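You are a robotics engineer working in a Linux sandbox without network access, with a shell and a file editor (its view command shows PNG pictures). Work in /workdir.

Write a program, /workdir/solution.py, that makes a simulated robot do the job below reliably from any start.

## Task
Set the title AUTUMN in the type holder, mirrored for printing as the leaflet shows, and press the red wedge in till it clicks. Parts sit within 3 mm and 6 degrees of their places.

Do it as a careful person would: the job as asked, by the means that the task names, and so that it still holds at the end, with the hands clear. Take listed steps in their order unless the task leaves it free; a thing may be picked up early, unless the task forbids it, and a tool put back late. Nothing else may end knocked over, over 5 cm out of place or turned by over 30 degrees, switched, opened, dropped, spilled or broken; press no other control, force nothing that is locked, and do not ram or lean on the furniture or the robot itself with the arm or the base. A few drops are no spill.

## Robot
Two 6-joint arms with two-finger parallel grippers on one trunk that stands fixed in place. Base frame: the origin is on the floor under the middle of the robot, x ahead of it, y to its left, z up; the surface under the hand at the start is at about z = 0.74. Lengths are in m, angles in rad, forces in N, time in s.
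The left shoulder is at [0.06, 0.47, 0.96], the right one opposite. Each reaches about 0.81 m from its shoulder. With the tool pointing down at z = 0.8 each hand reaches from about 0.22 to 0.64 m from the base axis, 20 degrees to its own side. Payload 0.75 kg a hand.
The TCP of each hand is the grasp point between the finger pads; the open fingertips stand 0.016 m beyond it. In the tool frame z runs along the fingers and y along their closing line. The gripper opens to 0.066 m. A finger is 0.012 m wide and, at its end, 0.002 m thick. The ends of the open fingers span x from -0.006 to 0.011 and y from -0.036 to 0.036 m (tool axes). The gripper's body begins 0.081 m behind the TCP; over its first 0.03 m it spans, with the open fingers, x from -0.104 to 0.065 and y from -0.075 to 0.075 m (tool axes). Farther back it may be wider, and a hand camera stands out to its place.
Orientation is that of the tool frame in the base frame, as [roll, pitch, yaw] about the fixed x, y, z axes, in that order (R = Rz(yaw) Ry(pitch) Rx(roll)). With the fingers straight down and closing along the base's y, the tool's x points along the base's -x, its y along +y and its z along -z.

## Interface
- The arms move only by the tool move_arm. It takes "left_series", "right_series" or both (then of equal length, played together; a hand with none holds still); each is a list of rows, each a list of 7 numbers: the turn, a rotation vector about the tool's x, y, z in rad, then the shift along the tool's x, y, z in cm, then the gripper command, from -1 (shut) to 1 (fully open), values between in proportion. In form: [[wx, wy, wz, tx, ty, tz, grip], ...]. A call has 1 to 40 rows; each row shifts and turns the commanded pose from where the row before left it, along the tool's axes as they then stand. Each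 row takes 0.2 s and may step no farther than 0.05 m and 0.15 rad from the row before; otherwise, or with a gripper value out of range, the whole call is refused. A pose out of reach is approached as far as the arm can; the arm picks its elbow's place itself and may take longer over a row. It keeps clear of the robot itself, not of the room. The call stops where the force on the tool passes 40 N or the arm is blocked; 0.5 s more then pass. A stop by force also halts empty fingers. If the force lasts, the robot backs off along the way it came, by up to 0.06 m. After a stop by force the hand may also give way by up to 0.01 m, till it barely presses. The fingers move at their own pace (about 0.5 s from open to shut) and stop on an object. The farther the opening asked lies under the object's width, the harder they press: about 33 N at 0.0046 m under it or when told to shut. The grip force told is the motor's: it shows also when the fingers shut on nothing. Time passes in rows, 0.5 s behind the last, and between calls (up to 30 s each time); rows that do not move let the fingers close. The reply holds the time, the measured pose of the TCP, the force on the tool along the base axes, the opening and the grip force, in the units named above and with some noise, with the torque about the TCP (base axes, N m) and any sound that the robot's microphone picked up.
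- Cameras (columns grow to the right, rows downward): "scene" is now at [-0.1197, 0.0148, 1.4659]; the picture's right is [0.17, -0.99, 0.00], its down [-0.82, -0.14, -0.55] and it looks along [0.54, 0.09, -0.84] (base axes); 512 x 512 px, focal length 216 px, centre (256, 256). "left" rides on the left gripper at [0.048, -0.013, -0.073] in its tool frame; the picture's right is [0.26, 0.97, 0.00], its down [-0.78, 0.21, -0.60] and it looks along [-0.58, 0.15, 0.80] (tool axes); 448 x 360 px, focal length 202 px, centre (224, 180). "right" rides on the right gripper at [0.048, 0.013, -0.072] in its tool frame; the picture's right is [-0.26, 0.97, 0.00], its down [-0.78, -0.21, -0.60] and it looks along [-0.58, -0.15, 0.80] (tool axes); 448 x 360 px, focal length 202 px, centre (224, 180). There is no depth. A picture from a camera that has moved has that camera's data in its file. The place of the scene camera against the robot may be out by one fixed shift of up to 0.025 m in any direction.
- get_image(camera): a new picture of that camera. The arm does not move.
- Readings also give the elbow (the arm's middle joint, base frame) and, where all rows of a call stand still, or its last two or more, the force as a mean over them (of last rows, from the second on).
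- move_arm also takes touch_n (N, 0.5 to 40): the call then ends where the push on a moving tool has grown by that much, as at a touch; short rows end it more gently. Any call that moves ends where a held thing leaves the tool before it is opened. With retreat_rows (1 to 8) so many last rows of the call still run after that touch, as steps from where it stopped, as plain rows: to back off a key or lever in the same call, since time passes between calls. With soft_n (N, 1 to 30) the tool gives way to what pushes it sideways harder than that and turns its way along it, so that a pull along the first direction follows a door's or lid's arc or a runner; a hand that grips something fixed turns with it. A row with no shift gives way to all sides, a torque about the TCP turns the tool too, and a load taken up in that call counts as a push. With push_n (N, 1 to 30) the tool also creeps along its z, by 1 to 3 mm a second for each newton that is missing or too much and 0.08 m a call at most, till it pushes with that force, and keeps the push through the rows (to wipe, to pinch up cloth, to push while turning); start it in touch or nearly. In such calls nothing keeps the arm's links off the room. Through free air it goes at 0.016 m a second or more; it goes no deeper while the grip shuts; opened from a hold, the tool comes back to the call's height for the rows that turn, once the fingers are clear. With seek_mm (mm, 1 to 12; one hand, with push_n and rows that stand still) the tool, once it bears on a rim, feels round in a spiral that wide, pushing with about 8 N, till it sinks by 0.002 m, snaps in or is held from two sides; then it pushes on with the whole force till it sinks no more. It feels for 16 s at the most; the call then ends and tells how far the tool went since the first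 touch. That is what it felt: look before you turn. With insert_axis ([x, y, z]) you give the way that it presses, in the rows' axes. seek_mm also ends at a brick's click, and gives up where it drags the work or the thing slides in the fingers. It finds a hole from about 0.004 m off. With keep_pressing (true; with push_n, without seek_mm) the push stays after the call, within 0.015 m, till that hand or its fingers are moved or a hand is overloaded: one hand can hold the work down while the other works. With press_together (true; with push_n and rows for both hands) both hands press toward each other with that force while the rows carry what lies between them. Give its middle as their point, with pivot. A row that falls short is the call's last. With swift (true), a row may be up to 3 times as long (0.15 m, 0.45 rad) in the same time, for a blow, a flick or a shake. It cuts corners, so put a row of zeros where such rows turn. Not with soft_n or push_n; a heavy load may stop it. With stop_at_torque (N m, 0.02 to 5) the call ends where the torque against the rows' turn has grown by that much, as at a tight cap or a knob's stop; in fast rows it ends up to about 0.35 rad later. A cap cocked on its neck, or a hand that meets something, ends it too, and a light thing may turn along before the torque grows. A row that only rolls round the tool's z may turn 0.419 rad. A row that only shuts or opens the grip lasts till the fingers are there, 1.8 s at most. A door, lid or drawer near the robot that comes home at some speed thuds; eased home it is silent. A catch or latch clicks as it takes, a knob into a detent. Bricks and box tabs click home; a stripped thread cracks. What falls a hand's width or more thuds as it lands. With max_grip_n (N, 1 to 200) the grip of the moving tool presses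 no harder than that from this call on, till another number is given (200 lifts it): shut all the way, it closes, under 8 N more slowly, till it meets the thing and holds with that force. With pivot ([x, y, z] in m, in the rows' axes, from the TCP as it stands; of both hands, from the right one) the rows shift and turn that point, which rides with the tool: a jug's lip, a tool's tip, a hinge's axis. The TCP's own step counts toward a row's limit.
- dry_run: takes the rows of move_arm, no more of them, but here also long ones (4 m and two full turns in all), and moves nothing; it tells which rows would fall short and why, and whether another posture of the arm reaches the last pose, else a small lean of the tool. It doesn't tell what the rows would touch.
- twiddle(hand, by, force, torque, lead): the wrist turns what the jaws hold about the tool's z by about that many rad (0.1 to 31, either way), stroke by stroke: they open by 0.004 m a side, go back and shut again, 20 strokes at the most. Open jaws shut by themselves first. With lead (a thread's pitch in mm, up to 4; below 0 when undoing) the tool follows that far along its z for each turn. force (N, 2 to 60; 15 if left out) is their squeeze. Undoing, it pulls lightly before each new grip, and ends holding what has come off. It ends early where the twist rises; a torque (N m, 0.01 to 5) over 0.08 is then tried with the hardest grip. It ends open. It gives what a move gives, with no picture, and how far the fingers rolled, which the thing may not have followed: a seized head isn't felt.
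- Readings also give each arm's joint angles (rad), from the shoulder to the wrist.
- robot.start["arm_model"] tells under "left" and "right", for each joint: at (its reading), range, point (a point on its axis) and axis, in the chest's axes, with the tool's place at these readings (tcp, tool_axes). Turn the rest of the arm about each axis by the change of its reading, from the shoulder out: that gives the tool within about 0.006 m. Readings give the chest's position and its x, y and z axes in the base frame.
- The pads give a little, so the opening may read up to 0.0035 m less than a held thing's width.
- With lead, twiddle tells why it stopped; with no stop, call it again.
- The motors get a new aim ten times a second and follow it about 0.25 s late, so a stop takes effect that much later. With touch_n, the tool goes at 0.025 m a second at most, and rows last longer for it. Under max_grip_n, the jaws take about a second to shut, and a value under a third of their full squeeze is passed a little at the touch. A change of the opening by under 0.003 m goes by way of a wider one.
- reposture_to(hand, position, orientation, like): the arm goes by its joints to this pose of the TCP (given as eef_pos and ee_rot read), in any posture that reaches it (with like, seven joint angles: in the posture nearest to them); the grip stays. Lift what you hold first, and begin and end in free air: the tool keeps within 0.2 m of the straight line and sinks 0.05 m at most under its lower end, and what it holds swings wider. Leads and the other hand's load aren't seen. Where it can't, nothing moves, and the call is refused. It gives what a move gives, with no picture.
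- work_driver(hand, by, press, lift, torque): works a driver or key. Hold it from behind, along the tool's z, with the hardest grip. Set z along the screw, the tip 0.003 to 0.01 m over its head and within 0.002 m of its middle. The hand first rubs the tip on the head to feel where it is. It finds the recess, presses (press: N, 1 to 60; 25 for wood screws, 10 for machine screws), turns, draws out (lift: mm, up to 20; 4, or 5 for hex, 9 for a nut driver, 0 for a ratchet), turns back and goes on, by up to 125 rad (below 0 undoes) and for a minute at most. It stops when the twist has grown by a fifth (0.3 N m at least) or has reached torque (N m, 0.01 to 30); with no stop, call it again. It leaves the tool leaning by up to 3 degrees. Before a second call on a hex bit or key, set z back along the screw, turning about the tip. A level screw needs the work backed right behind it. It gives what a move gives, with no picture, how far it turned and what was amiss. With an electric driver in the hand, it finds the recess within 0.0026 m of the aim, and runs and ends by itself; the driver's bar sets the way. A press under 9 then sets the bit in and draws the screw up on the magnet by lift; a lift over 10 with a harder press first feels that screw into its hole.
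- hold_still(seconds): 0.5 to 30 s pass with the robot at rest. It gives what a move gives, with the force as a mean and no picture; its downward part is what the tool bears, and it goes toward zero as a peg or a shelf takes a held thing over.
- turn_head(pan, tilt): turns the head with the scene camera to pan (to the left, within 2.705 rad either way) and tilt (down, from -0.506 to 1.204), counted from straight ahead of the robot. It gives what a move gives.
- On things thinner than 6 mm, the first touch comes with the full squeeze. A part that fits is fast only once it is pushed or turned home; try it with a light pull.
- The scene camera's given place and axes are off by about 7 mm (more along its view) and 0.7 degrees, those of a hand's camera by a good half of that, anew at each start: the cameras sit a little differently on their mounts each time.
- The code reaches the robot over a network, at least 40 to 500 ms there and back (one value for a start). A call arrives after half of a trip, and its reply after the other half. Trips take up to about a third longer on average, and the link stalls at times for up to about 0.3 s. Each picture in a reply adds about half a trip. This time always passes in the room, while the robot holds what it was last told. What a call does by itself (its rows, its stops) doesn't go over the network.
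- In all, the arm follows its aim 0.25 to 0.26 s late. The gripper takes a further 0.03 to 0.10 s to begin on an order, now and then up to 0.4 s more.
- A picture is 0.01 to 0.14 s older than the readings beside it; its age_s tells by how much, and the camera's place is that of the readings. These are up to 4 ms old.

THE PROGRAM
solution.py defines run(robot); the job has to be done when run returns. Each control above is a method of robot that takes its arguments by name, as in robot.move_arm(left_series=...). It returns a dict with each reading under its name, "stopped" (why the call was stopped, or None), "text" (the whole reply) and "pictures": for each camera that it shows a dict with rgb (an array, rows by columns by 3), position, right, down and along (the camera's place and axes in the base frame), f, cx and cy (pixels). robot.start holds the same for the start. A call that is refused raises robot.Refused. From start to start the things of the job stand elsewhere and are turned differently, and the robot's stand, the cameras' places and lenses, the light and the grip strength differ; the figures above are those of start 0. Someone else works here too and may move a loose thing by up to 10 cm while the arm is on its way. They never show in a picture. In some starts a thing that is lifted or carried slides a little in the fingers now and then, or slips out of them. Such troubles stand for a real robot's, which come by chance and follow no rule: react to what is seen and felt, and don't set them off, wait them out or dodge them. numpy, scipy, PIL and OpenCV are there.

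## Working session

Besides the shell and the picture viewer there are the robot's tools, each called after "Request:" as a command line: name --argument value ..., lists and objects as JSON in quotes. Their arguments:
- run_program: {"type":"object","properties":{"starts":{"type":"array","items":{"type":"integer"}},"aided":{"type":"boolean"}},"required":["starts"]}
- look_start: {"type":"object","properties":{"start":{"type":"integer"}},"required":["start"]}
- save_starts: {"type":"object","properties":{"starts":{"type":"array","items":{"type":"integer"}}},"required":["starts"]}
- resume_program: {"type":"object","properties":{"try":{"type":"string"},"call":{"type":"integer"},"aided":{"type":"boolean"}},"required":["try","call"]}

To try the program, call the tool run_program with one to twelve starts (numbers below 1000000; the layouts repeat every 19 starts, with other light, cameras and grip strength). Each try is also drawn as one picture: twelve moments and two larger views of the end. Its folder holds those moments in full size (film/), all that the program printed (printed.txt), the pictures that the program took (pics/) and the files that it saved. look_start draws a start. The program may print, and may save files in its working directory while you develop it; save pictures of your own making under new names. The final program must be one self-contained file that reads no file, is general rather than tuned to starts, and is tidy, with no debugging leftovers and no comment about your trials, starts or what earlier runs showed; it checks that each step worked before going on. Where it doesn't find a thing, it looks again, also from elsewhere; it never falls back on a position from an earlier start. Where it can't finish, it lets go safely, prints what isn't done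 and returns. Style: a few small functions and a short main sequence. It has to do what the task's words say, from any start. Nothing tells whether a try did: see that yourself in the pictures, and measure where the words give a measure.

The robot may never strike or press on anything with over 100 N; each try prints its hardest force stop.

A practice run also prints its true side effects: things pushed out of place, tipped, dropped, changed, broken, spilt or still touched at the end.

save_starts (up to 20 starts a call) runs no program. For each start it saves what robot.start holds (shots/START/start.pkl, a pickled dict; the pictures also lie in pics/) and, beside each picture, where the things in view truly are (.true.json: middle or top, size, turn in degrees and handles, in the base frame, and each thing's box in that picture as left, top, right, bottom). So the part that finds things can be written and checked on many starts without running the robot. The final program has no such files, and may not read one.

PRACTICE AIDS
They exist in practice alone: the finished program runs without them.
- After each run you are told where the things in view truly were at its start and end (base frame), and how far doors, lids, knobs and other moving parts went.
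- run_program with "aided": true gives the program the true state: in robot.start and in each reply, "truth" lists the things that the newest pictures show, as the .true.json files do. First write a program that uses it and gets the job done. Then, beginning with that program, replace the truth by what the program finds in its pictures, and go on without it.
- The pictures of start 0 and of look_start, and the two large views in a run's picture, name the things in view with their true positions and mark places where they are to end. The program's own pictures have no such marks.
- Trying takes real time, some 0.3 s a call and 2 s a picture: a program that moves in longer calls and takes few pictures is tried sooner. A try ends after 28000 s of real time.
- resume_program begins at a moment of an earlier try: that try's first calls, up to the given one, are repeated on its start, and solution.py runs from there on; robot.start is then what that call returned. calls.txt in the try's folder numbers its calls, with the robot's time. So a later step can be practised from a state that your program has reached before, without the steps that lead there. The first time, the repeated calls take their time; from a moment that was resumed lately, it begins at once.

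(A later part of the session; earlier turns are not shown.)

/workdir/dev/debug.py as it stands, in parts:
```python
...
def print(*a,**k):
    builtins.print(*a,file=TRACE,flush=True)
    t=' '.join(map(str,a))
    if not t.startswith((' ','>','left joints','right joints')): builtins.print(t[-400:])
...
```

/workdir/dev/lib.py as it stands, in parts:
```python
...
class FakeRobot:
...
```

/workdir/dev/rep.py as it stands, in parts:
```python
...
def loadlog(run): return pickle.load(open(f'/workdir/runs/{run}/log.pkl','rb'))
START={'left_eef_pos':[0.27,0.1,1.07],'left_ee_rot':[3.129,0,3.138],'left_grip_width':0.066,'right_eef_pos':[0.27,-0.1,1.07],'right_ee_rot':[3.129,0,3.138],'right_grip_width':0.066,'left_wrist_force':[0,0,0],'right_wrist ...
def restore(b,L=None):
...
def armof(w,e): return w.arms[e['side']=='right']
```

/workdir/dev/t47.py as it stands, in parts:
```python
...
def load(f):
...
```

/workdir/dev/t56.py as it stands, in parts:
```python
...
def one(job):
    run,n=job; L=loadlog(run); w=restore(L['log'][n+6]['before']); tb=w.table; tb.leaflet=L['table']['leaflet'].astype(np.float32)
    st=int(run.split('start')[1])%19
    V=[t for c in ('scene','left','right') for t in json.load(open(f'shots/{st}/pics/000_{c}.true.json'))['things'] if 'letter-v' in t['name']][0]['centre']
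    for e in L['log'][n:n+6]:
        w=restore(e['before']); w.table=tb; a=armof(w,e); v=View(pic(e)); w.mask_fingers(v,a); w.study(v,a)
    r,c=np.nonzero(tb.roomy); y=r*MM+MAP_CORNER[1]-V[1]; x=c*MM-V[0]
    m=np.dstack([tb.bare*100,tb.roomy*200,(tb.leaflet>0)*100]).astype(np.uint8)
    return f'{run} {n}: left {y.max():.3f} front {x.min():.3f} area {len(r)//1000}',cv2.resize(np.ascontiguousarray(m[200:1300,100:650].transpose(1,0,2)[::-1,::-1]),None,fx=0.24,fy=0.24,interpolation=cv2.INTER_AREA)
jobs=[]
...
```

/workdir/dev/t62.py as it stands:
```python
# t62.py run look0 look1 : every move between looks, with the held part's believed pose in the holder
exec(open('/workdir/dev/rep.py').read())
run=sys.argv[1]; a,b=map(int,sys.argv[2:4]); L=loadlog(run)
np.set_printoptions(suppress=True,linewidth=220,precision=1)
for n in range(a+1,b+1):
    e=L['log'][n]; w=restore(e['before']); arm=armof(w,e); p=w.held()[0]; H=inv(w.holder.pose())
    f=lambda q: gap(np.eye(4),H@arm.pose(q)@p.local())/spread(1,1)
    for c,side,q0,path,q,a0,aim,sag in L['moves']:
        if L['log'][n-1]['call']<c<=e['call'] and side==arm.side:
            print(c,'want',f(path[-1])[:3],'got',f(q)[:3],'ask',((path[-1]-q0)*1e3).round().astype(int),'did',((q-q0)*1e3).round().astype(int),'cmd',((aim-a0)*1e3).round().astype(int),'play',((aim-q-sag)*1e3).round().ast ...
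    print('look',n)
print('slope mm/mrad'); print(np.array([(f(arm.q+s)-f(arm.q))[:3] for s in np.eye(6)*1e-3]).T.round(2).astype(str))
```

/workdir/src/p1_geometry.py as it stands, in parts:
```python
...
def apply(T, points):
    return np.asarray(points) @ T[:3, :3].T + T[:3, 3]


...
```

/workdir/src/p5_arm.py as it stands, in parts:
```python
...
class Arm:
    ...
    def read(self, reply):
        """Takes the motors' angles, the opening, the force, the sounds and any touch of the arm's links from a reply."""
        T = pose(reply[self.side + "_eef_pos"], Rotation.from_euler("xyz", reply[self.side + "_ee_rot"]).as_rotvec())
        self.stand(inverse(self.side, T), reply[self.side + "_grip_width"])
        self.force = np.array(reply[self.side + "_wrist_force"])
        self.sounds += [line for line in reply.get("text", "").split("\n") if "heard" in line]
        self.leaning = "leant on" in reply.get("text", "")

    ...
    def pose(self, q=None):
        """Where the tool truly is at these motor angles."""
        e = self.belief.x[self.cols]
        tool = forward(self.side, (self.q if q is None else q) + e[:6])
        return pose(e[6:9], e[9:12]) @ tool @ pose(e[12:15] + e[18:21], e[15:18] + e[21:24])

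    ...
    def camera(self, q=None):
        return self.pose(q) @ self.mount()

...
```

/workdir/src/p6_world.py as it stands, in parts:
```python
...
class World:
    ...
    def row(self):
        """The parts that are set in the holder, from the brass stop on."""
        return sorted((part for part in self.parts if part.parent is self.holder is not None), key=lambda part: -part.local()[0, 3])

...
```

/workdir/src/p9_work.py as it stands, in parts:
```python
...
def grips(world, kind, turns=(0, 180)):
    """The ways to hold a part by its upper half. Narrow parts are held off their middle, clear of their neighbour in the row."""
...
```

```bash
cd /workdir && python dev/t62.py 029_start655802 76 85 2>&1 | cut -c1-260; python - <<'EOF'
import json,glob
f=sorted(glob.glob('/workdir/shots/*/pics/*scene*.true.json'))[:1]
print(f)
for t in json.load(open(f[0])) if f else []:
    print(t)
EOF
```

```text
322 want [-78.3  -1.2  19.5] got [-77.1  -0.4  24.3] ask [ 0 11  0  0  0  0] did [-1  5 -3  5  5  5] cmd [ 0 13  0  0  0  0] play [ 2 17  7  0 -3 -6] sag [  0 -16  14   6  -8 -11]
323 want [-77.8  -1.8  19.5] got [-76.9   0.1  24.3] ask [0 8 0 0 0 0] did [-1 -1  4  7 -6 -2] cmd [0 8 0 0 0 0] play [ 3 26  3 -8  3 -4] sag [  0 -16  14   6  -8 -11]
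324 want [-77.6  -1.2  19.5] got [-76.8   0.2  24.1] ask [0 8 0 0 0 0] did [-1  4 -7  1  5 10] cmd [0 8 0 0 0 0] play [  4  29   9  -8  -3 -14] sag [  0 -16  14   6  -8 -11]
look 77
327 want [-76.8   1.5  27.2] got [-77.8   0.9  24.4] ask [  0  -5   0  -4  -2 -29] did [  0   1  -6 -11   4 -23] cmd [  0 -17   0  -6  -3 -29] play [  0 -18   7  -1  -7  -2] sag [  0 -16  14  13  -8 -21]
328 want [-76.8   1.5  27.2] got [-76.7   1.1  25.8] ask [ 0 -4  0  4  0  0] did [ 0 -1  1  7 -1 -7] cmd [ 0 -4  0  7  0  0] play [  0 -21   6   1  -6   5] sag [  0 -16  14  10  -8 -21]
look 78
330 want [-77.7  -0.5  19.5] got [-76.    1.5  23.9] ask [ 0 10  0  0  0  0] did [ 0  5  0  9 -5 -8] cmd [ 0 42  0  0  0  0] play [ 0 17  6 -7  0 13] sag [  0 -16  14  10  -8 -21]
331 want [-76.7   0.2  19.4] got [-75.9   1.6  23.8] ask [0 7 0 0 0 0] did [ 0  1 -1  3  0 -3] cmd [0 7 0 0 0 0] play [  1  23   7 -10  -1  16] sag [  0 -16  14  10  -8 -21]
332 want [-76.5   0.3  19.4] got [-75.7   1.9  23.9] ask [0 7 0 0 0 0] did [ 0 -1  3  5 -4 -3] cmd [0 7 0 0 0 0] play [  1  31   4 -15   3  19] sag [  0 -16  14  10  -8 -21]
look 79
335 want [-76.4   1.9  27.2] got [-75.7   2.4  24. ] ask [  0 -11  10  -4   0  13] did [ 0 -1  2 -2 -1  9] cmd [  0 -22  11  -4   0  13] play [  0 -22  12  -4   2   1] sag [  0 -16  14  10  -8 -10]
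336 want [-76.4   1.9  27.2] got [-76.4   1.8  25.6] ask [  0 -11  10  -3   0   4] did [ 0 -5  4 -3  4  3] cmd [  0 -11  10  -3   0   4] play [  0 -28  19  -3  -2   2] sag [  0 -16  14  10  -8 -10]
look 80
338 want [-77.4  -0.2  19.5] got [-77.1   0.7  23.6] ask [0 9 0 0 0 0] did [-1 -1  9  6 -5  3] cmd [ 0 49  0  0  0  0] play [ 1 22 10 -9  3 -1] sag [  0 -16  14  10  -8 -10]
339 want [-77.8  -0.5  19.5] got [-77.2   0.8  23.5] ask [0 7 0 0 0 0] did [-1  2 -4  2  4 -1] cmd [0 7 0 0 0 0] play [  2  26  14 -11  -1   0] sag [  0 -16  14  10  -8 -10]
340 want [-77.8  -0.4  19.5] got [-77.    1.   23.5] ask [0 6 0 0 0 0] did [-1  1  1  6 -1 -6] cmd [0 6 0 0 0 0] play [  3  32  12 -17   1   6] sag [  0 -16  14  10  -8 -10]
look 81
343 want [-77.5   1.1  27.3] got [-76.9   2.8  26.7] ask [ 0 -7 11 -8  0 -3] did [-1  0  1 -5 -1  3] cmd [  0 -18  11 -11   0  -3] play [  1 -19  23  -4  -6 -11] sag [  0 -16  14  10  -8 -10]
344 want [-77.5   1.1  27.3] got [-78.6   0.3  24.8] ask [  0  -7  12   2   0 -11] did [ 0 -9 23  4 -8 -9] cmd [  0  -7  12   7   0 -11] play [  1 -12   3  -1   1  -2] sag [  0 -22  23  10  -8 -21]
345 want [-77.7   1.   27.5] got [-79.    0.4  24.9] ask [  0  -4   0   3   0 -11] did [ -1  -2   4   2  -2 -12] cmd [  0  -4   0   6   0 -11] play [  2 -14   0   3   3  -2] sag [  0 -22  23  10  -8 -20]
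346 want [-77.6   1.1  27.2] got [-76.9   0.3  25.7] ask [ 0 -2  0  9 -2 -6] did [  1  -1   3  13  -6 -10] cmd [ 0 -2  0  9 -6 -6] play [  0 -15  -3   1   2  -2] sag [  0 -22  23   8  -8 -17]
347 want [-77.7   1.1  27.2] got [-77.6   0.5  25.4] ask [ 0 -4  0 -8  0  5] did [ 0 -1  0 -7  0  5] cmd [  0  -4   0 -11   0   8] play [  0 -18  -3  -1   3   2] sag [  0 -22  23   6  -8 -17]
348 want [-77.6   1.1  27.2] got [-77.5   1.1  27.8] ask [ 0 -3  0 -2  0  1] did [ 0 -2 -5 -6  5  6] cmd [ 0 -3  0 -2  0  1] play [  0 -19   2  -1  -2  -3] sag [  0 -22  23  10  -8 -17]
look 82
350 want [-77.8   0.5  25.2] got [-77.9   0.4  27. ] ask [ 0  0 10  6 -8 -4] did [-1 -3 11  7 -5 -9] cmd [ 0  0 12  9 -8 -4] play [  1 -16   3   1  -5  -1] sag [  0 -22  22   9  -8 -13]
351 want [-77.9   0.5  25.3] got [-77.6   0.8  27.4] ask [ 0  0  7  6 -9 -4] did [ 0  0  0  1 -1  1] cmd [ 0  0  7  6 -9 -4] play [  0 -16  11   7 -12  -6] sag [  0 -22  22   9  -8 -13]
352 want [-77.9   0.5  25.3] got [-77.4   0.7  25.5] ask [ 0  0  8  5 -8 -4] did [  0  -2  15  12 -16  -6] cmd [ 0  0  8  5 -8 -4] play [  0 -14   3   1  -1  -1] sag [  0 -22  23   6 -10 -16]
353 want [-78.2  -1.   19.5] got [-77.6   1.   25.2] ask [0 9 0 0 0 0] did [-3 -1  9 17 -6 -3] cmd [ 0 35  0  0  0  0] play [  3  22  -5 -16   5   1] sag [  0 -22  23   6 -10 -16]
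354 want [-78.5  -0.6  19.5] got [-77.8   1.   25. ] ask [0 9 0 0 0 0] did [ 1 -1  1 -3 -2  8] cmd [0 9 0 0 0 0] play [  2  32  -6 -13   6  -7] sag [  0 -22  23   6 -10 -16]
355 want [-78.6  -0.5  19.4] got [-78.    1.1  24.2] ask [0 9 0 0 0 0] did [ -1   3  -4   0   4 -15] cmd [0 9 0 0 0 0] play [  3  37  -2 -13   3   8] sag [  0 -22  23   6 -10 -16]
look 83
358 want [-77.    0.6  27.3] got [-76.8   0.8  27.1] ask [ 0  0 -7  2  9 -9] did [ 0  0 -6  3  7 -9] cmd [  0   0 -13   4  14 -11] play [ 0 -1 -3  1  1 -1] sag [  0 -22  22   6  -8 -15]
look 84
360 want [-77.5  -0.   25.9] got [-77.4  -0.2  26.3] ask [ 0  0  3 -2  0 -1] did [ 0 -1  3 -2  1  3] cmd [ 0  0 10 -4  0 -1] play [ 0  0  3 -2  1 -5] sag [  0 -22  22   6  -8 -15]
361 want [-78.4  -2.2  19.4] got [-77.6  -0.7  25.5] ask [ 0 11  0  0  0  0] did [-1 -1  7  8 -4 -5] cmd [ 0 23  0  0  0  0] play [  1  23  -3 -10   4   0] sag [  0 -22  22   6  -8 -15]
362 want [-78.4  -2.4  19.4] got [-77.6  -0.7  25.3] ask [0 9 0 0 0 0] did [-2  2  0  7  2 -3] cmd [0 9 0 0 0 0] play [  2  31  -3 -17   3   3] sag [  0 -22  22   6  -8 -15]
363 want [-78.4  -2.3  19.4] got [-77.6  -0.5  25.3] ask [0 9 0 0 0 0] did [-1  1  1  7  0 -1] cmd [0 9 0 0 0 0] play [  4  39  -4 -24   3   4] sag [  0 -22  22   6  -8 -15]
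look 85
slope mm/mrad
[['0.51' '-0.09' '-0.13' '0.13' '0.0' '0.0']
 ['-0.4' '-0.18' '-0.26' '-0.01' '-0.22' '-0.0']
 ['0.0' '-0.64' '-0.35' '0.12' '-0.01' '0.0']]
['/workdir/shots/0/pics/000_scene.true.json']
time_s
things
```

```bash
cd /workdir && sed -n 60,98p src/p2*.py; cat dev/ps.py dev/vs.py; cat dev/rep.py
```

```text
def wedge_shape():
    profile = np.reshape(WEDGE_PROFILE, (-1, 2))[::-1]
    edges = np.array(prism(profile, -14.5, 14.5, RED))
    edges[:, :4] = apply(roll(np.pi / 2), edges[:, :4])
    corners = np.array([(x, y, z) for x, z in profile for y in (-14.5, 14.5)])
    solids = [((-7, 7), (-14.5, 14.5), (6, WEDGE_HIGH)), ((-4.4, 4.4), (-14.5, 14.5), (0, 6))]
    return Shape(edges, np.array(solids) * MM, corners * MM, [])


def holder_shape():
    """A base, two rails, the brass stop and the red end."""
    parts = [((-END, END), (-29.6, 29.6), (0, LEDGE), GREY),
             ((-END, END), (RAIL_IN, RAIL_OUT), (LEDGE, RAIL_TOP), GREY), ((-END, END), (-RAIL_OUT, -RAIL_IN), (LEDGE, RAIL_TOP), GREY),
             ((STOP, END), (-RAIL_IN, RAIL_IN), (LEDGE, 26), WARM), ((-END, -STOP), (-RAIL_IN, RAIL_IN), (LEDGE, 22.4), RED)]
    edges = np.array([piece for part in parts for piece in box(*part, 8 if part[3] is GREY else 4)])
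    off_table = edges[:, :2, 2].max(1) > 0
    return Shape(edges[off_table], np.array([part[:3] for part in parts]) * MM, grid((-END, END), (-30, 30), (0, 27)) * MM, [])


FINGER_BACK, FINGER_FRONT = ((-2.9, 0.1, 15), (-18.9, 4.5, -30)), ((7, 3.2, 15), (12.7, 14.3, -12))


def finger_points(points, opening, sign):
    """Points of one finger, given outward from its pad, in the tool's frame (mm)."""
    return (np.array(points, float) + (0, opening / MM / 2, 0)) * (1, sign, 1)


def fingers_shape(opening):
    """The lines where the fingers stand out against the table, as the hand's camera sees them."""
    edges = []
    for s in (-1, 1):
        for line, outward in ((FINGER_BACK, (0, -s, 0)), (FINGER_FRONT, (0, 0.3 * s, 1)), (((-1.4, 0, 16), (5.5, 0, 16)), (0, -s, 1))):
            edges += edge(*finger_points(line, opening, s), outward, (0, 0, 0), DARK)
    return Shape(np.array(edges), [], None, [])


SHAPES = {**{letter: block_shape(letter) for letter in GLYPHS}, "wedge": wedge_shape(), "holder": holder_shape()}


# ps.py run cols scale n... : sheet of the program's own pictures by their running number (0 = first get_image)
import sys,glob,cv2,numpy as np,os
run,cols,s=sys.argv[1],int(sys.argv[2]),float(sys.argv[3])
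F=sorted((f for f in glob.glob(f'/workdir/runs/{run}/pics/*.png') if not os.path.basename(f).startswith('000_')),key=lambda f:int(os.path.basename(f).split('_')[0]))
ims=[]
for n in sys.argv[4:]:
    im=cv2.resize((255*(cv2.imread(F[int(n)])/255.)**0.7).astype(np.uint8),None,fx=s,fy=s,interpolation=cv2.INTER_CUBIC); cv2.putText(im,n,(4,20),0,0.7,(0,255,255),2); ims.append(im)
ims+=[ims[0]*0]*(-len(ims)%cols)
cv2.imwrite('/workdir/pics/a.png',np.vstack([np.hstack(ims[i:i+cols]) for i in range(0,len(ims),cols)]))
# vs.py run cols scale n...   overlay sheet ; prefix p for raw pictures
import sys,glob; sys.path.insert(0,'/workdir/dev')
from sheet import *
run=sys.argv[1]; ims=[]
P=sorted(glob.glob(f'/workdir/runs/{run}/pics/*.png'))
for n in sys.argv[4:]:
    f=P[int(n[1:])] if n[0]=='p' else f'/workdir/runs/{run}/v{int(n):03d}.jpg'
    im=cv2.imread(f)[...,::-1]
    ims.append(cv2.resize(im,(896,720),interpolation=cv2.INTER_CUBIC))
sheet(ims,'a.png',int(sys.argv[2]),float(sys.argv[3]),sys.argv[4:])
# replay of new-format logs
exec(open('/workdir/dev/lib.py').read())
import json
def loadlog(run): return pickle.load(open(f'/workdir/runs/{run}/log.pkl','rb'))
START={'left_eef_pos':[0.27,0.1,1.07],'left_ee_rot':[3.129,0,3.138],'left_grip_width':0.066,'right_eef_pos':[0.27,-0.1,1.07],'right_ee_rot':[3.129,0,3.138],'right_grip_width':0.066,'left_wrist_force':[0,0,0],'right_wrist_force':[0,0,0]}
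def restore(b,L=None):
    s=pickle.loads(b); w=World(FakeRobot(START)); w.belief.x,w.belief.P=s['x'].copy(),s['P'].copy()
    for a,d in zip(w.arms,s['arms']): vars(a).update(d)
    ts=[]; w.active=s.get('active') and w.arms[s['active']=='right']
    for d in s['things']:
        t=Thing.__new__(Thing); vars(t).update(d); t.belief=w.belief; ts.append(t)
        if t.kind=='holder': w.holder=t
        else: w.parts.append(t)
    for t in ts:
        if getattr(t,'grip',None): t.grip=Grip(w.arms[t.grip[0]=='right'],*t.grip[1:])
        t.parent={None:None,'holder':w.holder,'left':w.arms[0],'right':w.arms[1]}[t.parent]
    if L is not None and 'table' in L: vars(w.table).update({k:v.astype(np.float32 if k=='leaflet' else np.uint8) for k,v in L['table'].items()})
    return w
def pic(e): return dict(rgb=cv2.imdecode(e['png'],1),f=e['f'],cx=e['cx'],cy=e['cy'])
def armof(w,e): return w.arms[e['side']=='right']
```

```bash
cd /workdir && grep -n "PAD" src/*.py | head; sed -n '/^def hand_points/,/^def /p' src/p7*.py; cat > /tmp/g.py <<'EOF'
exec(open('/workdir/dev/rep.py').read())
np.set_printoptions(suppress=True,precision=1,linewidth=200)
w=World(FakeRobot(START))
for kind in ('wedge','T'):
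  for g in grips(w,kind):
    if g.arm is w.arms[0] and g.opening-g.width>0.012:
        lean=np.degrees(np.arcsin(g.tool[0,2]))
        print(kind,'tip dir x %.0f'%lean,'cam side','+x' if g.tool[0,0]>0 else '-x', (apply(g.tool,[(-0.006,0,0.016),(-0.003,0,0.016),(0.007,0,0.016),(0.011,0,0.016)])[:,[0,2]]*1e3).ravel())
EOF
python /tmp/g.py
```

```text
src/p6_world.py:5:PAD, IN_HAND = np.array([0.002, 0, 0.011]), spread((1.5, 0.45, 1.5), (1, 5, 1))
src/p6_world.py:161:        starts = [pose(PAD + (x * MM, 0, z * MM), (0, turn * DEG, 0)) @ pose(-PAD) @ part.local()
src/p9_work.py:16:        tool[:3, 3] = -apply(tool, PAD)
src/p9_work.py:27:        tool[:3, 3] = middle - 0.24 * size * tool[:3, 2] - apply(tool, PAD)
def hand_points(opening, tips=True):
    """Points on the hand's outside, in the tool's frame."""
    finger = FINGER if tips else FINGER[FINGER[:, 2] < -20]
    return np.vstack([HAND_BODY] + [finger_points(finger, opening, s) * MM for s in (-1, 1)])


def clearance(heights, T, points):
wedge tip dir x 0 cam side -x [  4.   11.5   1.   11.5  -9.   11.5 -13.   11.5]
wedge tip dir x -10 cam side -x [  3.   11.    0.1  11.5  -9.8  13.2 -13.7  13.9]
wedge tip dir x 10 cam side -x [  4.7  13.8   1.8  13.2  -8.1  11.5 -12.   10.8]
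wedge tip dir x -20 cam side -x [  1.8  10.5  -1.   11.5 -10.4  14.9 -14.2  16.3]
wedge tip dir x 20 cam side -x [  5.2  15.9   2.4  14.9  -7.   11.5 -10.7  10.1]
wedge tip dir x -25 cam side -x [  1.1  10.2  -1.6  11.5 -10.6  15.7 -14.3  17.4]
wedge tip dir x 25 cam side -x [  5.4  17.    2.6  15.7  -6.4  11.5 -10.    9.8]
wedge tip dir x -30 cam side -x [  0.4  10.   -2.2  11.5 -10.8  16.5 -14.3  18.5]
wedge tip dir x 30 cam side -x [ 5.4 18.   2.8 16.5 -5.8 11.5 -9.3  9.5]
wedge tip dir x -35 cam side -x [ -0.3   9.8  -2.8  11.5 -11.   17.2 -14.2  19.5]
wedge tip dir x 35 cam side -x [ 5.4 19.   3.  17.2 -5.2 11.5 -8.5  9.2]
wedge tip dir x -40 cam side -x [ -1.1   9.6  -3.4  11.5 -11.   17.9 -14.1  20.5]
wedge tip dir x 40 cam side -x [ 5.3 19.9  3.  17.9 -4.6 11.5 -7.7  8.9]
wedge tip dir x -0 cam side +x [-12.   11.5  -9.   11.5   1.   11.5   5.   11.5]
wedge tip dir x 10 cam side +x [-11.   11.   -8.1  11.5   1.8  13.2   5.7  13.9]
wedge tip dir x -10 cam side +x [-12.7  13.8  -9.8  13.2   0.1  11.5   4.   10.8]
wedge tip dir x 20 cam side +x [-9.8 10.5 -7.  11.5  2.4 14.9  6.2 16.3]
wedge tip dir x -20 cam side +x [-13.2  15.9 -10.4  14.9  -1.   11.5   2.7  10.1]
wedge tip dir x 25 cam side +x [-9.1 10.2 -6.4 11.5  2.6 15.7  6.3 17.4]
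wedge tip dir x -25 cam side +x [-13.4  17.  -10.6  15.7  -1.6  11.5   2.    9.8]
wedge tip dir x 30 cam side +x [-8.4 10.  -5.8 11.5  2.8 16.5  6.3 18.5]
wedge tip dir x -30 cam side +x [-13.4  18.  -10.8  16.5  -2.2  11.5   1.3   9.5]
wedge tip dir x 35 cam side +x [-7.7  9.8 -5.2 11.5  3.  17.2  6.2 19.5]
wedge tip dir x -35 cam side +x [-13.4  19.  -11.   17.2  -2.8  11.5   0.5   9.2]
wedge tip dir x 40 cam side +x [-6.9  9.6 -4.6 11.5  3.  17.9  6.1 20.5]
wedge tip dir x -40 cam side +x [-13.3  19.9 -11.   17.9  -3.4  11.5  -0.3   8.9]
T tip dir x 0 cam side -x [  6.   11.5   3.   11.5  -7.   11.5 -11.   11.5]
T tip dir x -10 cam side -x [  5.   11.    2.1  11.5  -7.8  13.2 -11.7  13.9]
T tip dir x 10 cam side -x [  6.7  13.8   3.8  13.2  -6.1  11.5 -10.   10.8]
T tip dir x -20 cam side -x [  3.8  10.5   1.   11.5  -8.4  14.9 -12.2  16.3]
T tip dir x 20 cam side -x [ 7.2 15.9  4.4 14.9 -5.  11.5 -8.7 10.1]
T tip dir x -25 cam side -x [  3.1  10.2   0.4  11.5  -8.6  15.7 -12.3  17.4]
T tip dir x 25 cam side -x [ 7.4 17.   4.6 15.7 -4.4 11.5 -8.   9.8]
T tip dir x -30 cam side -x [  2.4  10.   -0.2  11.5  -8.8  16.5 -12.3  18.5]
T tip dir x 30 cam side -x [ 7.4 18.   4.8 16.5 -3.8 11.5 -7.3  9.5]
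T tip dir x -35 cam side -x [  1.7   9.8  -0.8  11.5  -9.   17.2 -12.2  19.5]
T tip dir x 35 cam side -x [ 7.4 19.   5.  17.2 -3.2 11.5 -6.5  9.2]
T tip dir x -40 cam side -x [  0.9   9.6  -1.4  11.5  -9.   17.9 -12.1  20.5]
T tip dir x 40 cam side -x [ 7.3 19.9  5.  17.9 -2.6 11.5 -5.7  8.9]
T tip dir x -0 cam side +x [-10.   11.5  -7.   11.5   3.   11.5   7.   11.5]
T tip dir x 10 cam side +x [-9.  11.  -6.1 11.5  3.8 13.2  7.7 13.9]
T tip dir x -10 cam side +x [-10.7  13.8  -7.8  13.2   2.1  11.5   6.   10.8]
T tip dir x 20 cam side +x [-7.8 10.5 -5.  11.5  4.4 14.9  8.2 16.3]
T tip dir x -20 cam side +x [-11.2  15.9  -8.4  14.9   1.   11.5   4.7  10.1]
T tip dir x 25 cam side +x [-7.1 10.2 -4.4 11.5  4.6 15.7  8.3 17.4]
T tip dir x -25 cam side +x [-11.4  17.   -8.6  15.7   0.4  11.5   4.    9.8]
T tip dir x 30 cam side +x [-6.4 10.  -3.8 11.5  4.8 16.5  8.3 18.5]
T tip dir x -30 cam side +x [-11.4  18.   -8.8  16.5  -0.2  11.5   3.3   9.5]
T tip dir x 35 cam side +x [-5.7  9.8 -3.2 11.5  5.  17.2  8.2 19.5]
T tip dir x -35 cam side +x [-11.4  19.   -9.   17.2  -0.8  11.5   2.5   9.2]
T tip dir x 40 cam side +x [-4.9  9.6 -2.6 11.5  5.  17.9  8.1 20.5]
T tip dir x -40 cam side +x [-11.3  19.9  -9.   17.9  -1.4  11.5   1.7   8.9]
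```

```bash
cd /workdir && python - <<'EOF'
import cv2,numpy as np,glob
exec(open('/workdir/dev/rep.py').read())
L=loadlog('029_start655802')
ims=[]
for n in (76,77,85,89):
    e=L['log'][n]; im=cv2.imdecode(e['png'],1)[...,::-1]
    im=(255*(im/255.)**0.6).astype(np.uint8)
    im=cv2.resize(im[60:260,110:350],None,fx=4,fy=4,interpolation=cv2.INTER_CUBIC); cv2.putText(im,str(n),(4,30),0,1,(0,255,255),2); ims.append(im)
cv2.imwrite('pics/a.png',np.vstack([np.hstack(ims[:2]),np.hstack(ims[2:])]))
EOF
```

```text
(no output)
```

View /workdir/pics/a.png

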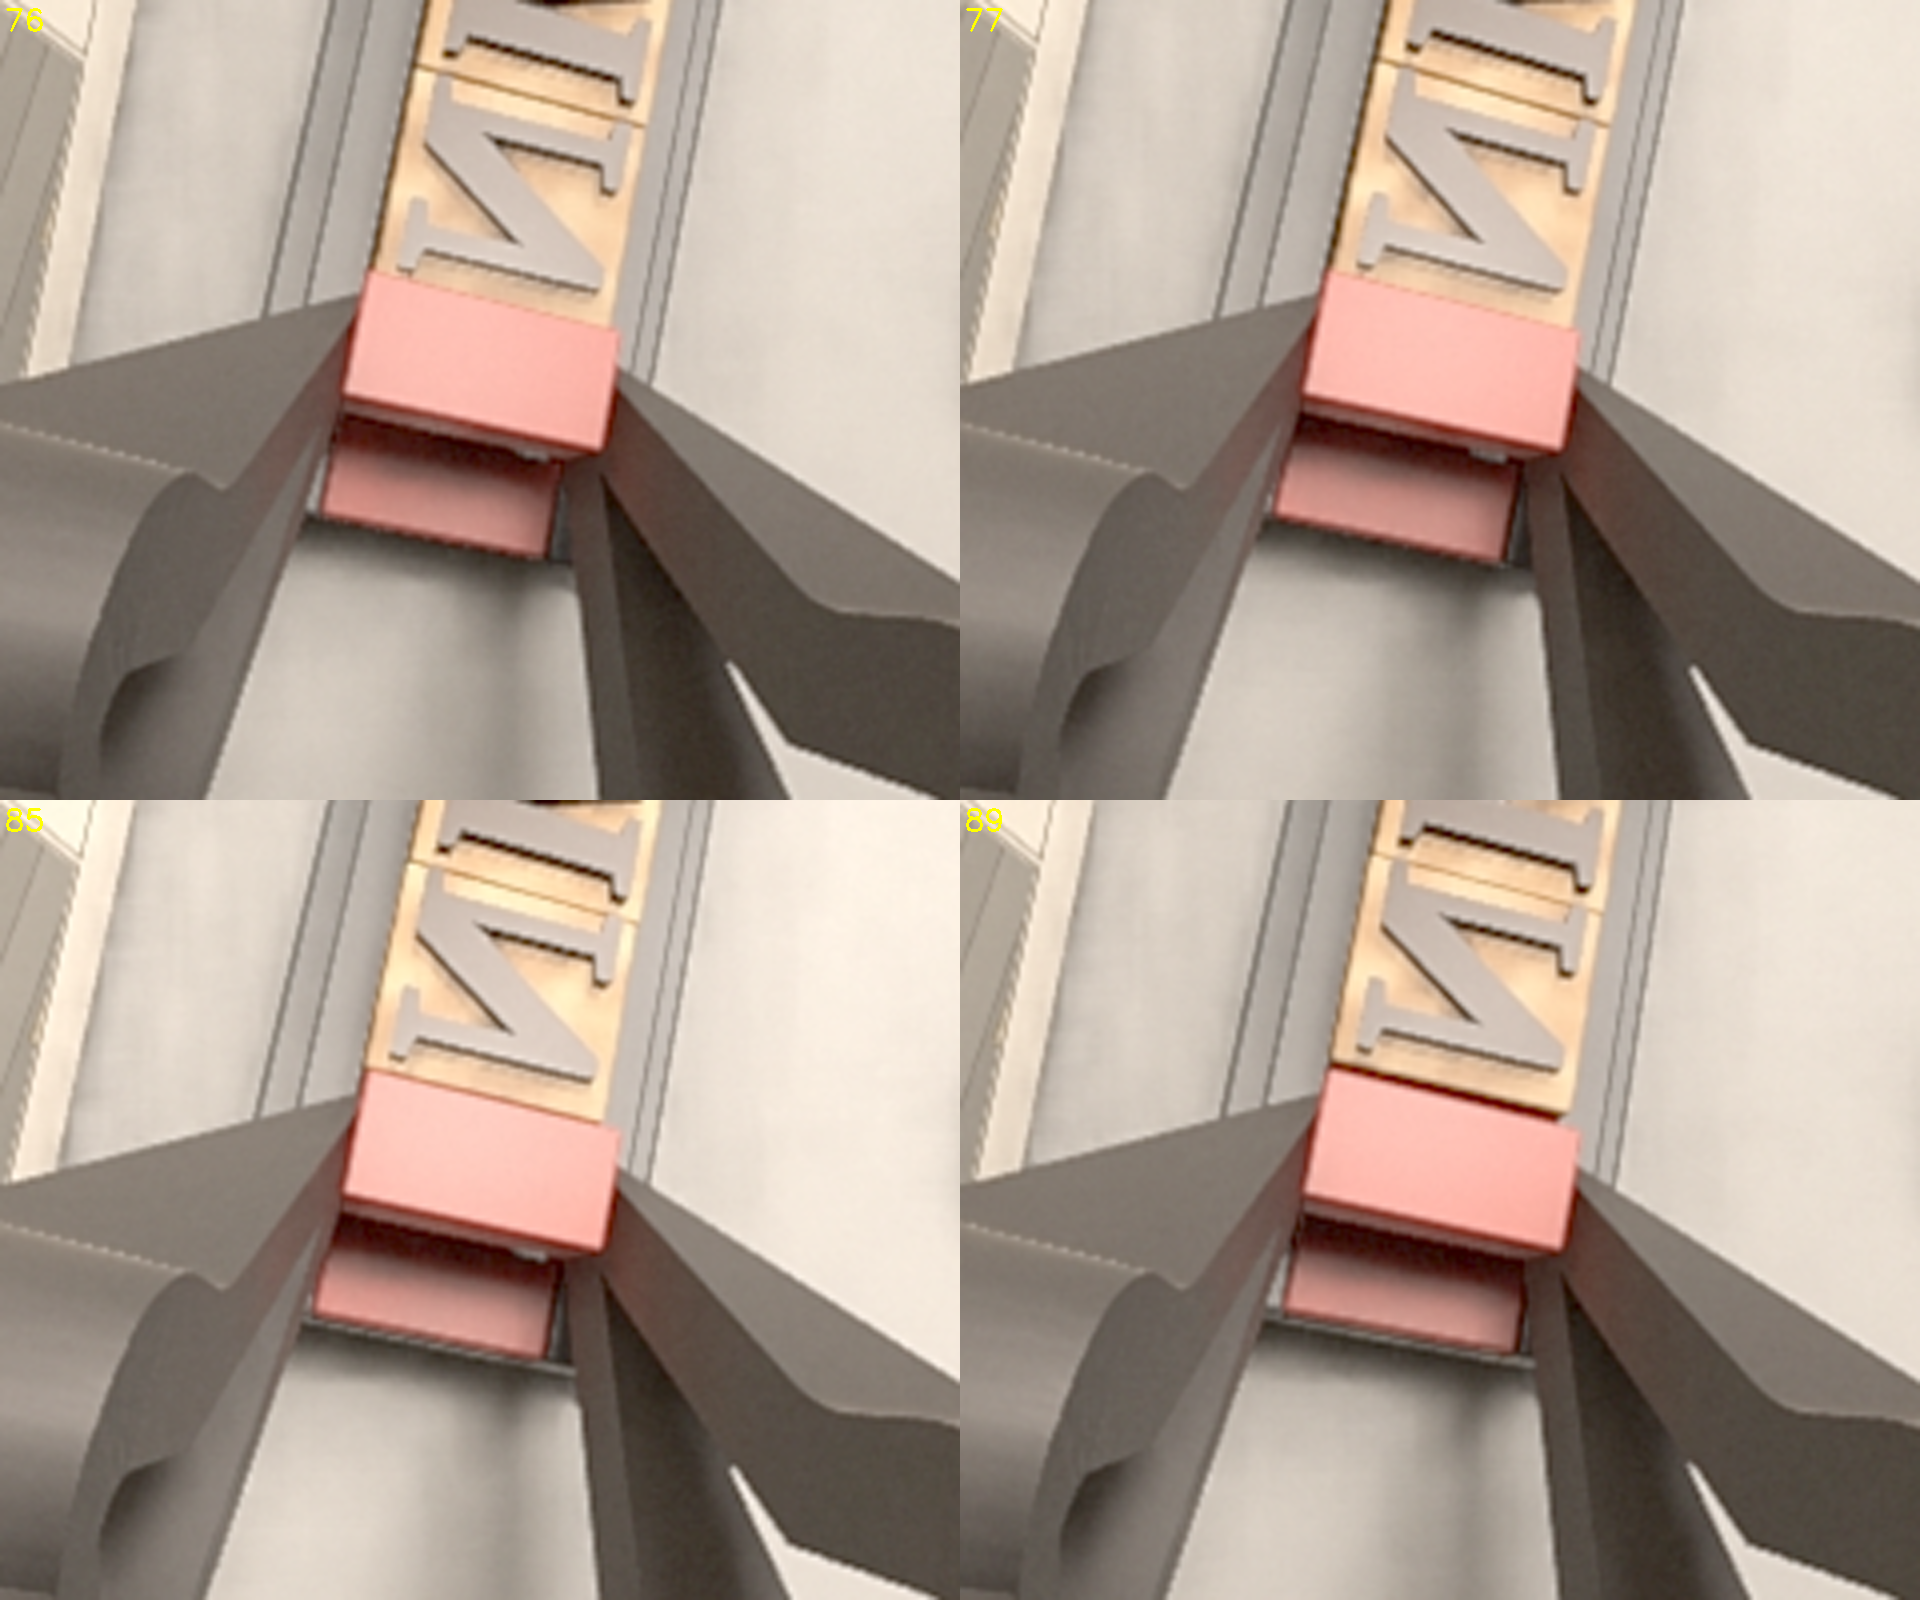

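```bash
cd /workdir && cat > /tmp/z.py <<'EOF'
import cv2,numpy as np,glob
exec(open('/workdir/dev/rep.py').read())
out=[]
for run in sys.argv[1:]:
    L=loadlog(run); c=[]
    for n,e in enumerate(L['log']):
        if 'png' not in e: continue
        try: w=restore(e['after'] if 'after' in e else e['before'])
        except Exception as x: continue
        if getattr(w,'holder',None) is None: continue
        arm=armof(w,e); C=arm.camera(); P=apply(w.holder.pose(),(-0.082,0,0.018)); p=apply(inv(C),P)
        if p[2]<=0: continue
        u,v=e['cx']+e['f']*p[0]/p[2],e['cy']+e['f']*p[1]/p[2]
        d=apply(inv(w.holder.pose()),C[:3,3])-(-0.082,0,0.018)
        if 60<u<390 and 45<v<250 and d[0]>0.02 and len(w.row())<6 : c.append((p[2],n,u,v,d))
    for z,n,u,v,d in sorted(c,key=lambda a:a[0])[:2]:
        e=L['log'][n]; im=cv2.imdecode(e['png'],1)[...,::-1]; im=(255*(im/255.)**0.6).astype(np.uint8)
        u,v=int(u),int(v); im=cv2.resize(im[v-45:v+45,u-60:u+60],None,fx=5,fy=5,interpolation=cv2.INTER_CUBIC); cv2.putText(im,f'{run} {n}',(4,20),0,0.6,(0,255,255),2); out.append(im); print(run,n,z,d)
out+=[out[0]*0]*(-len(out)%3)
cv2.imwrite('/workdir/pics/a.png',np.vstack([np.hstack(out[i:i+3]) for i in range(0,len(out),3)]))
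EOF
python /tmp/z.py 029_start2012 029_start2019 029_start2025 029_start2028 029_start2011 028_start3
```

```text
029_start2012 6 0.1177266304855612 [ 0.03  -0.078  0.135]
029_start2012 60 0.1191594824608343 [0.041 0.016 0.116]
029_start2019 59 0.12246106863489425 [0.054 0.011 0.11 ]
029_start2019 52 0.12448182131356833 [0.066 0.013 0.11 ]
029_start2025 60 0.12542960078937293 [0.057 0.02  0.11 ]
029_start2025 59 0.13280230640728896 [0.057 0.021 0.118]
029_start2028 55 0.11727212563617495 [ 0.034 -0.01   0.112]
029_start2028 45 0.11793716129722265 [ 0.044 -0.013  0.114]
029_start2011 62 0.12367159053027155 [0.071 0.016 0.1  ]
029_start2011 54 0.1282229517237793 [0.067 0.014 0.114]
028_start3 60 0.12455056823563493 [0.056 0.013 0.11 ]
028_start3 59 0.13189319494520735 [0.057 0.013 0.118]
```

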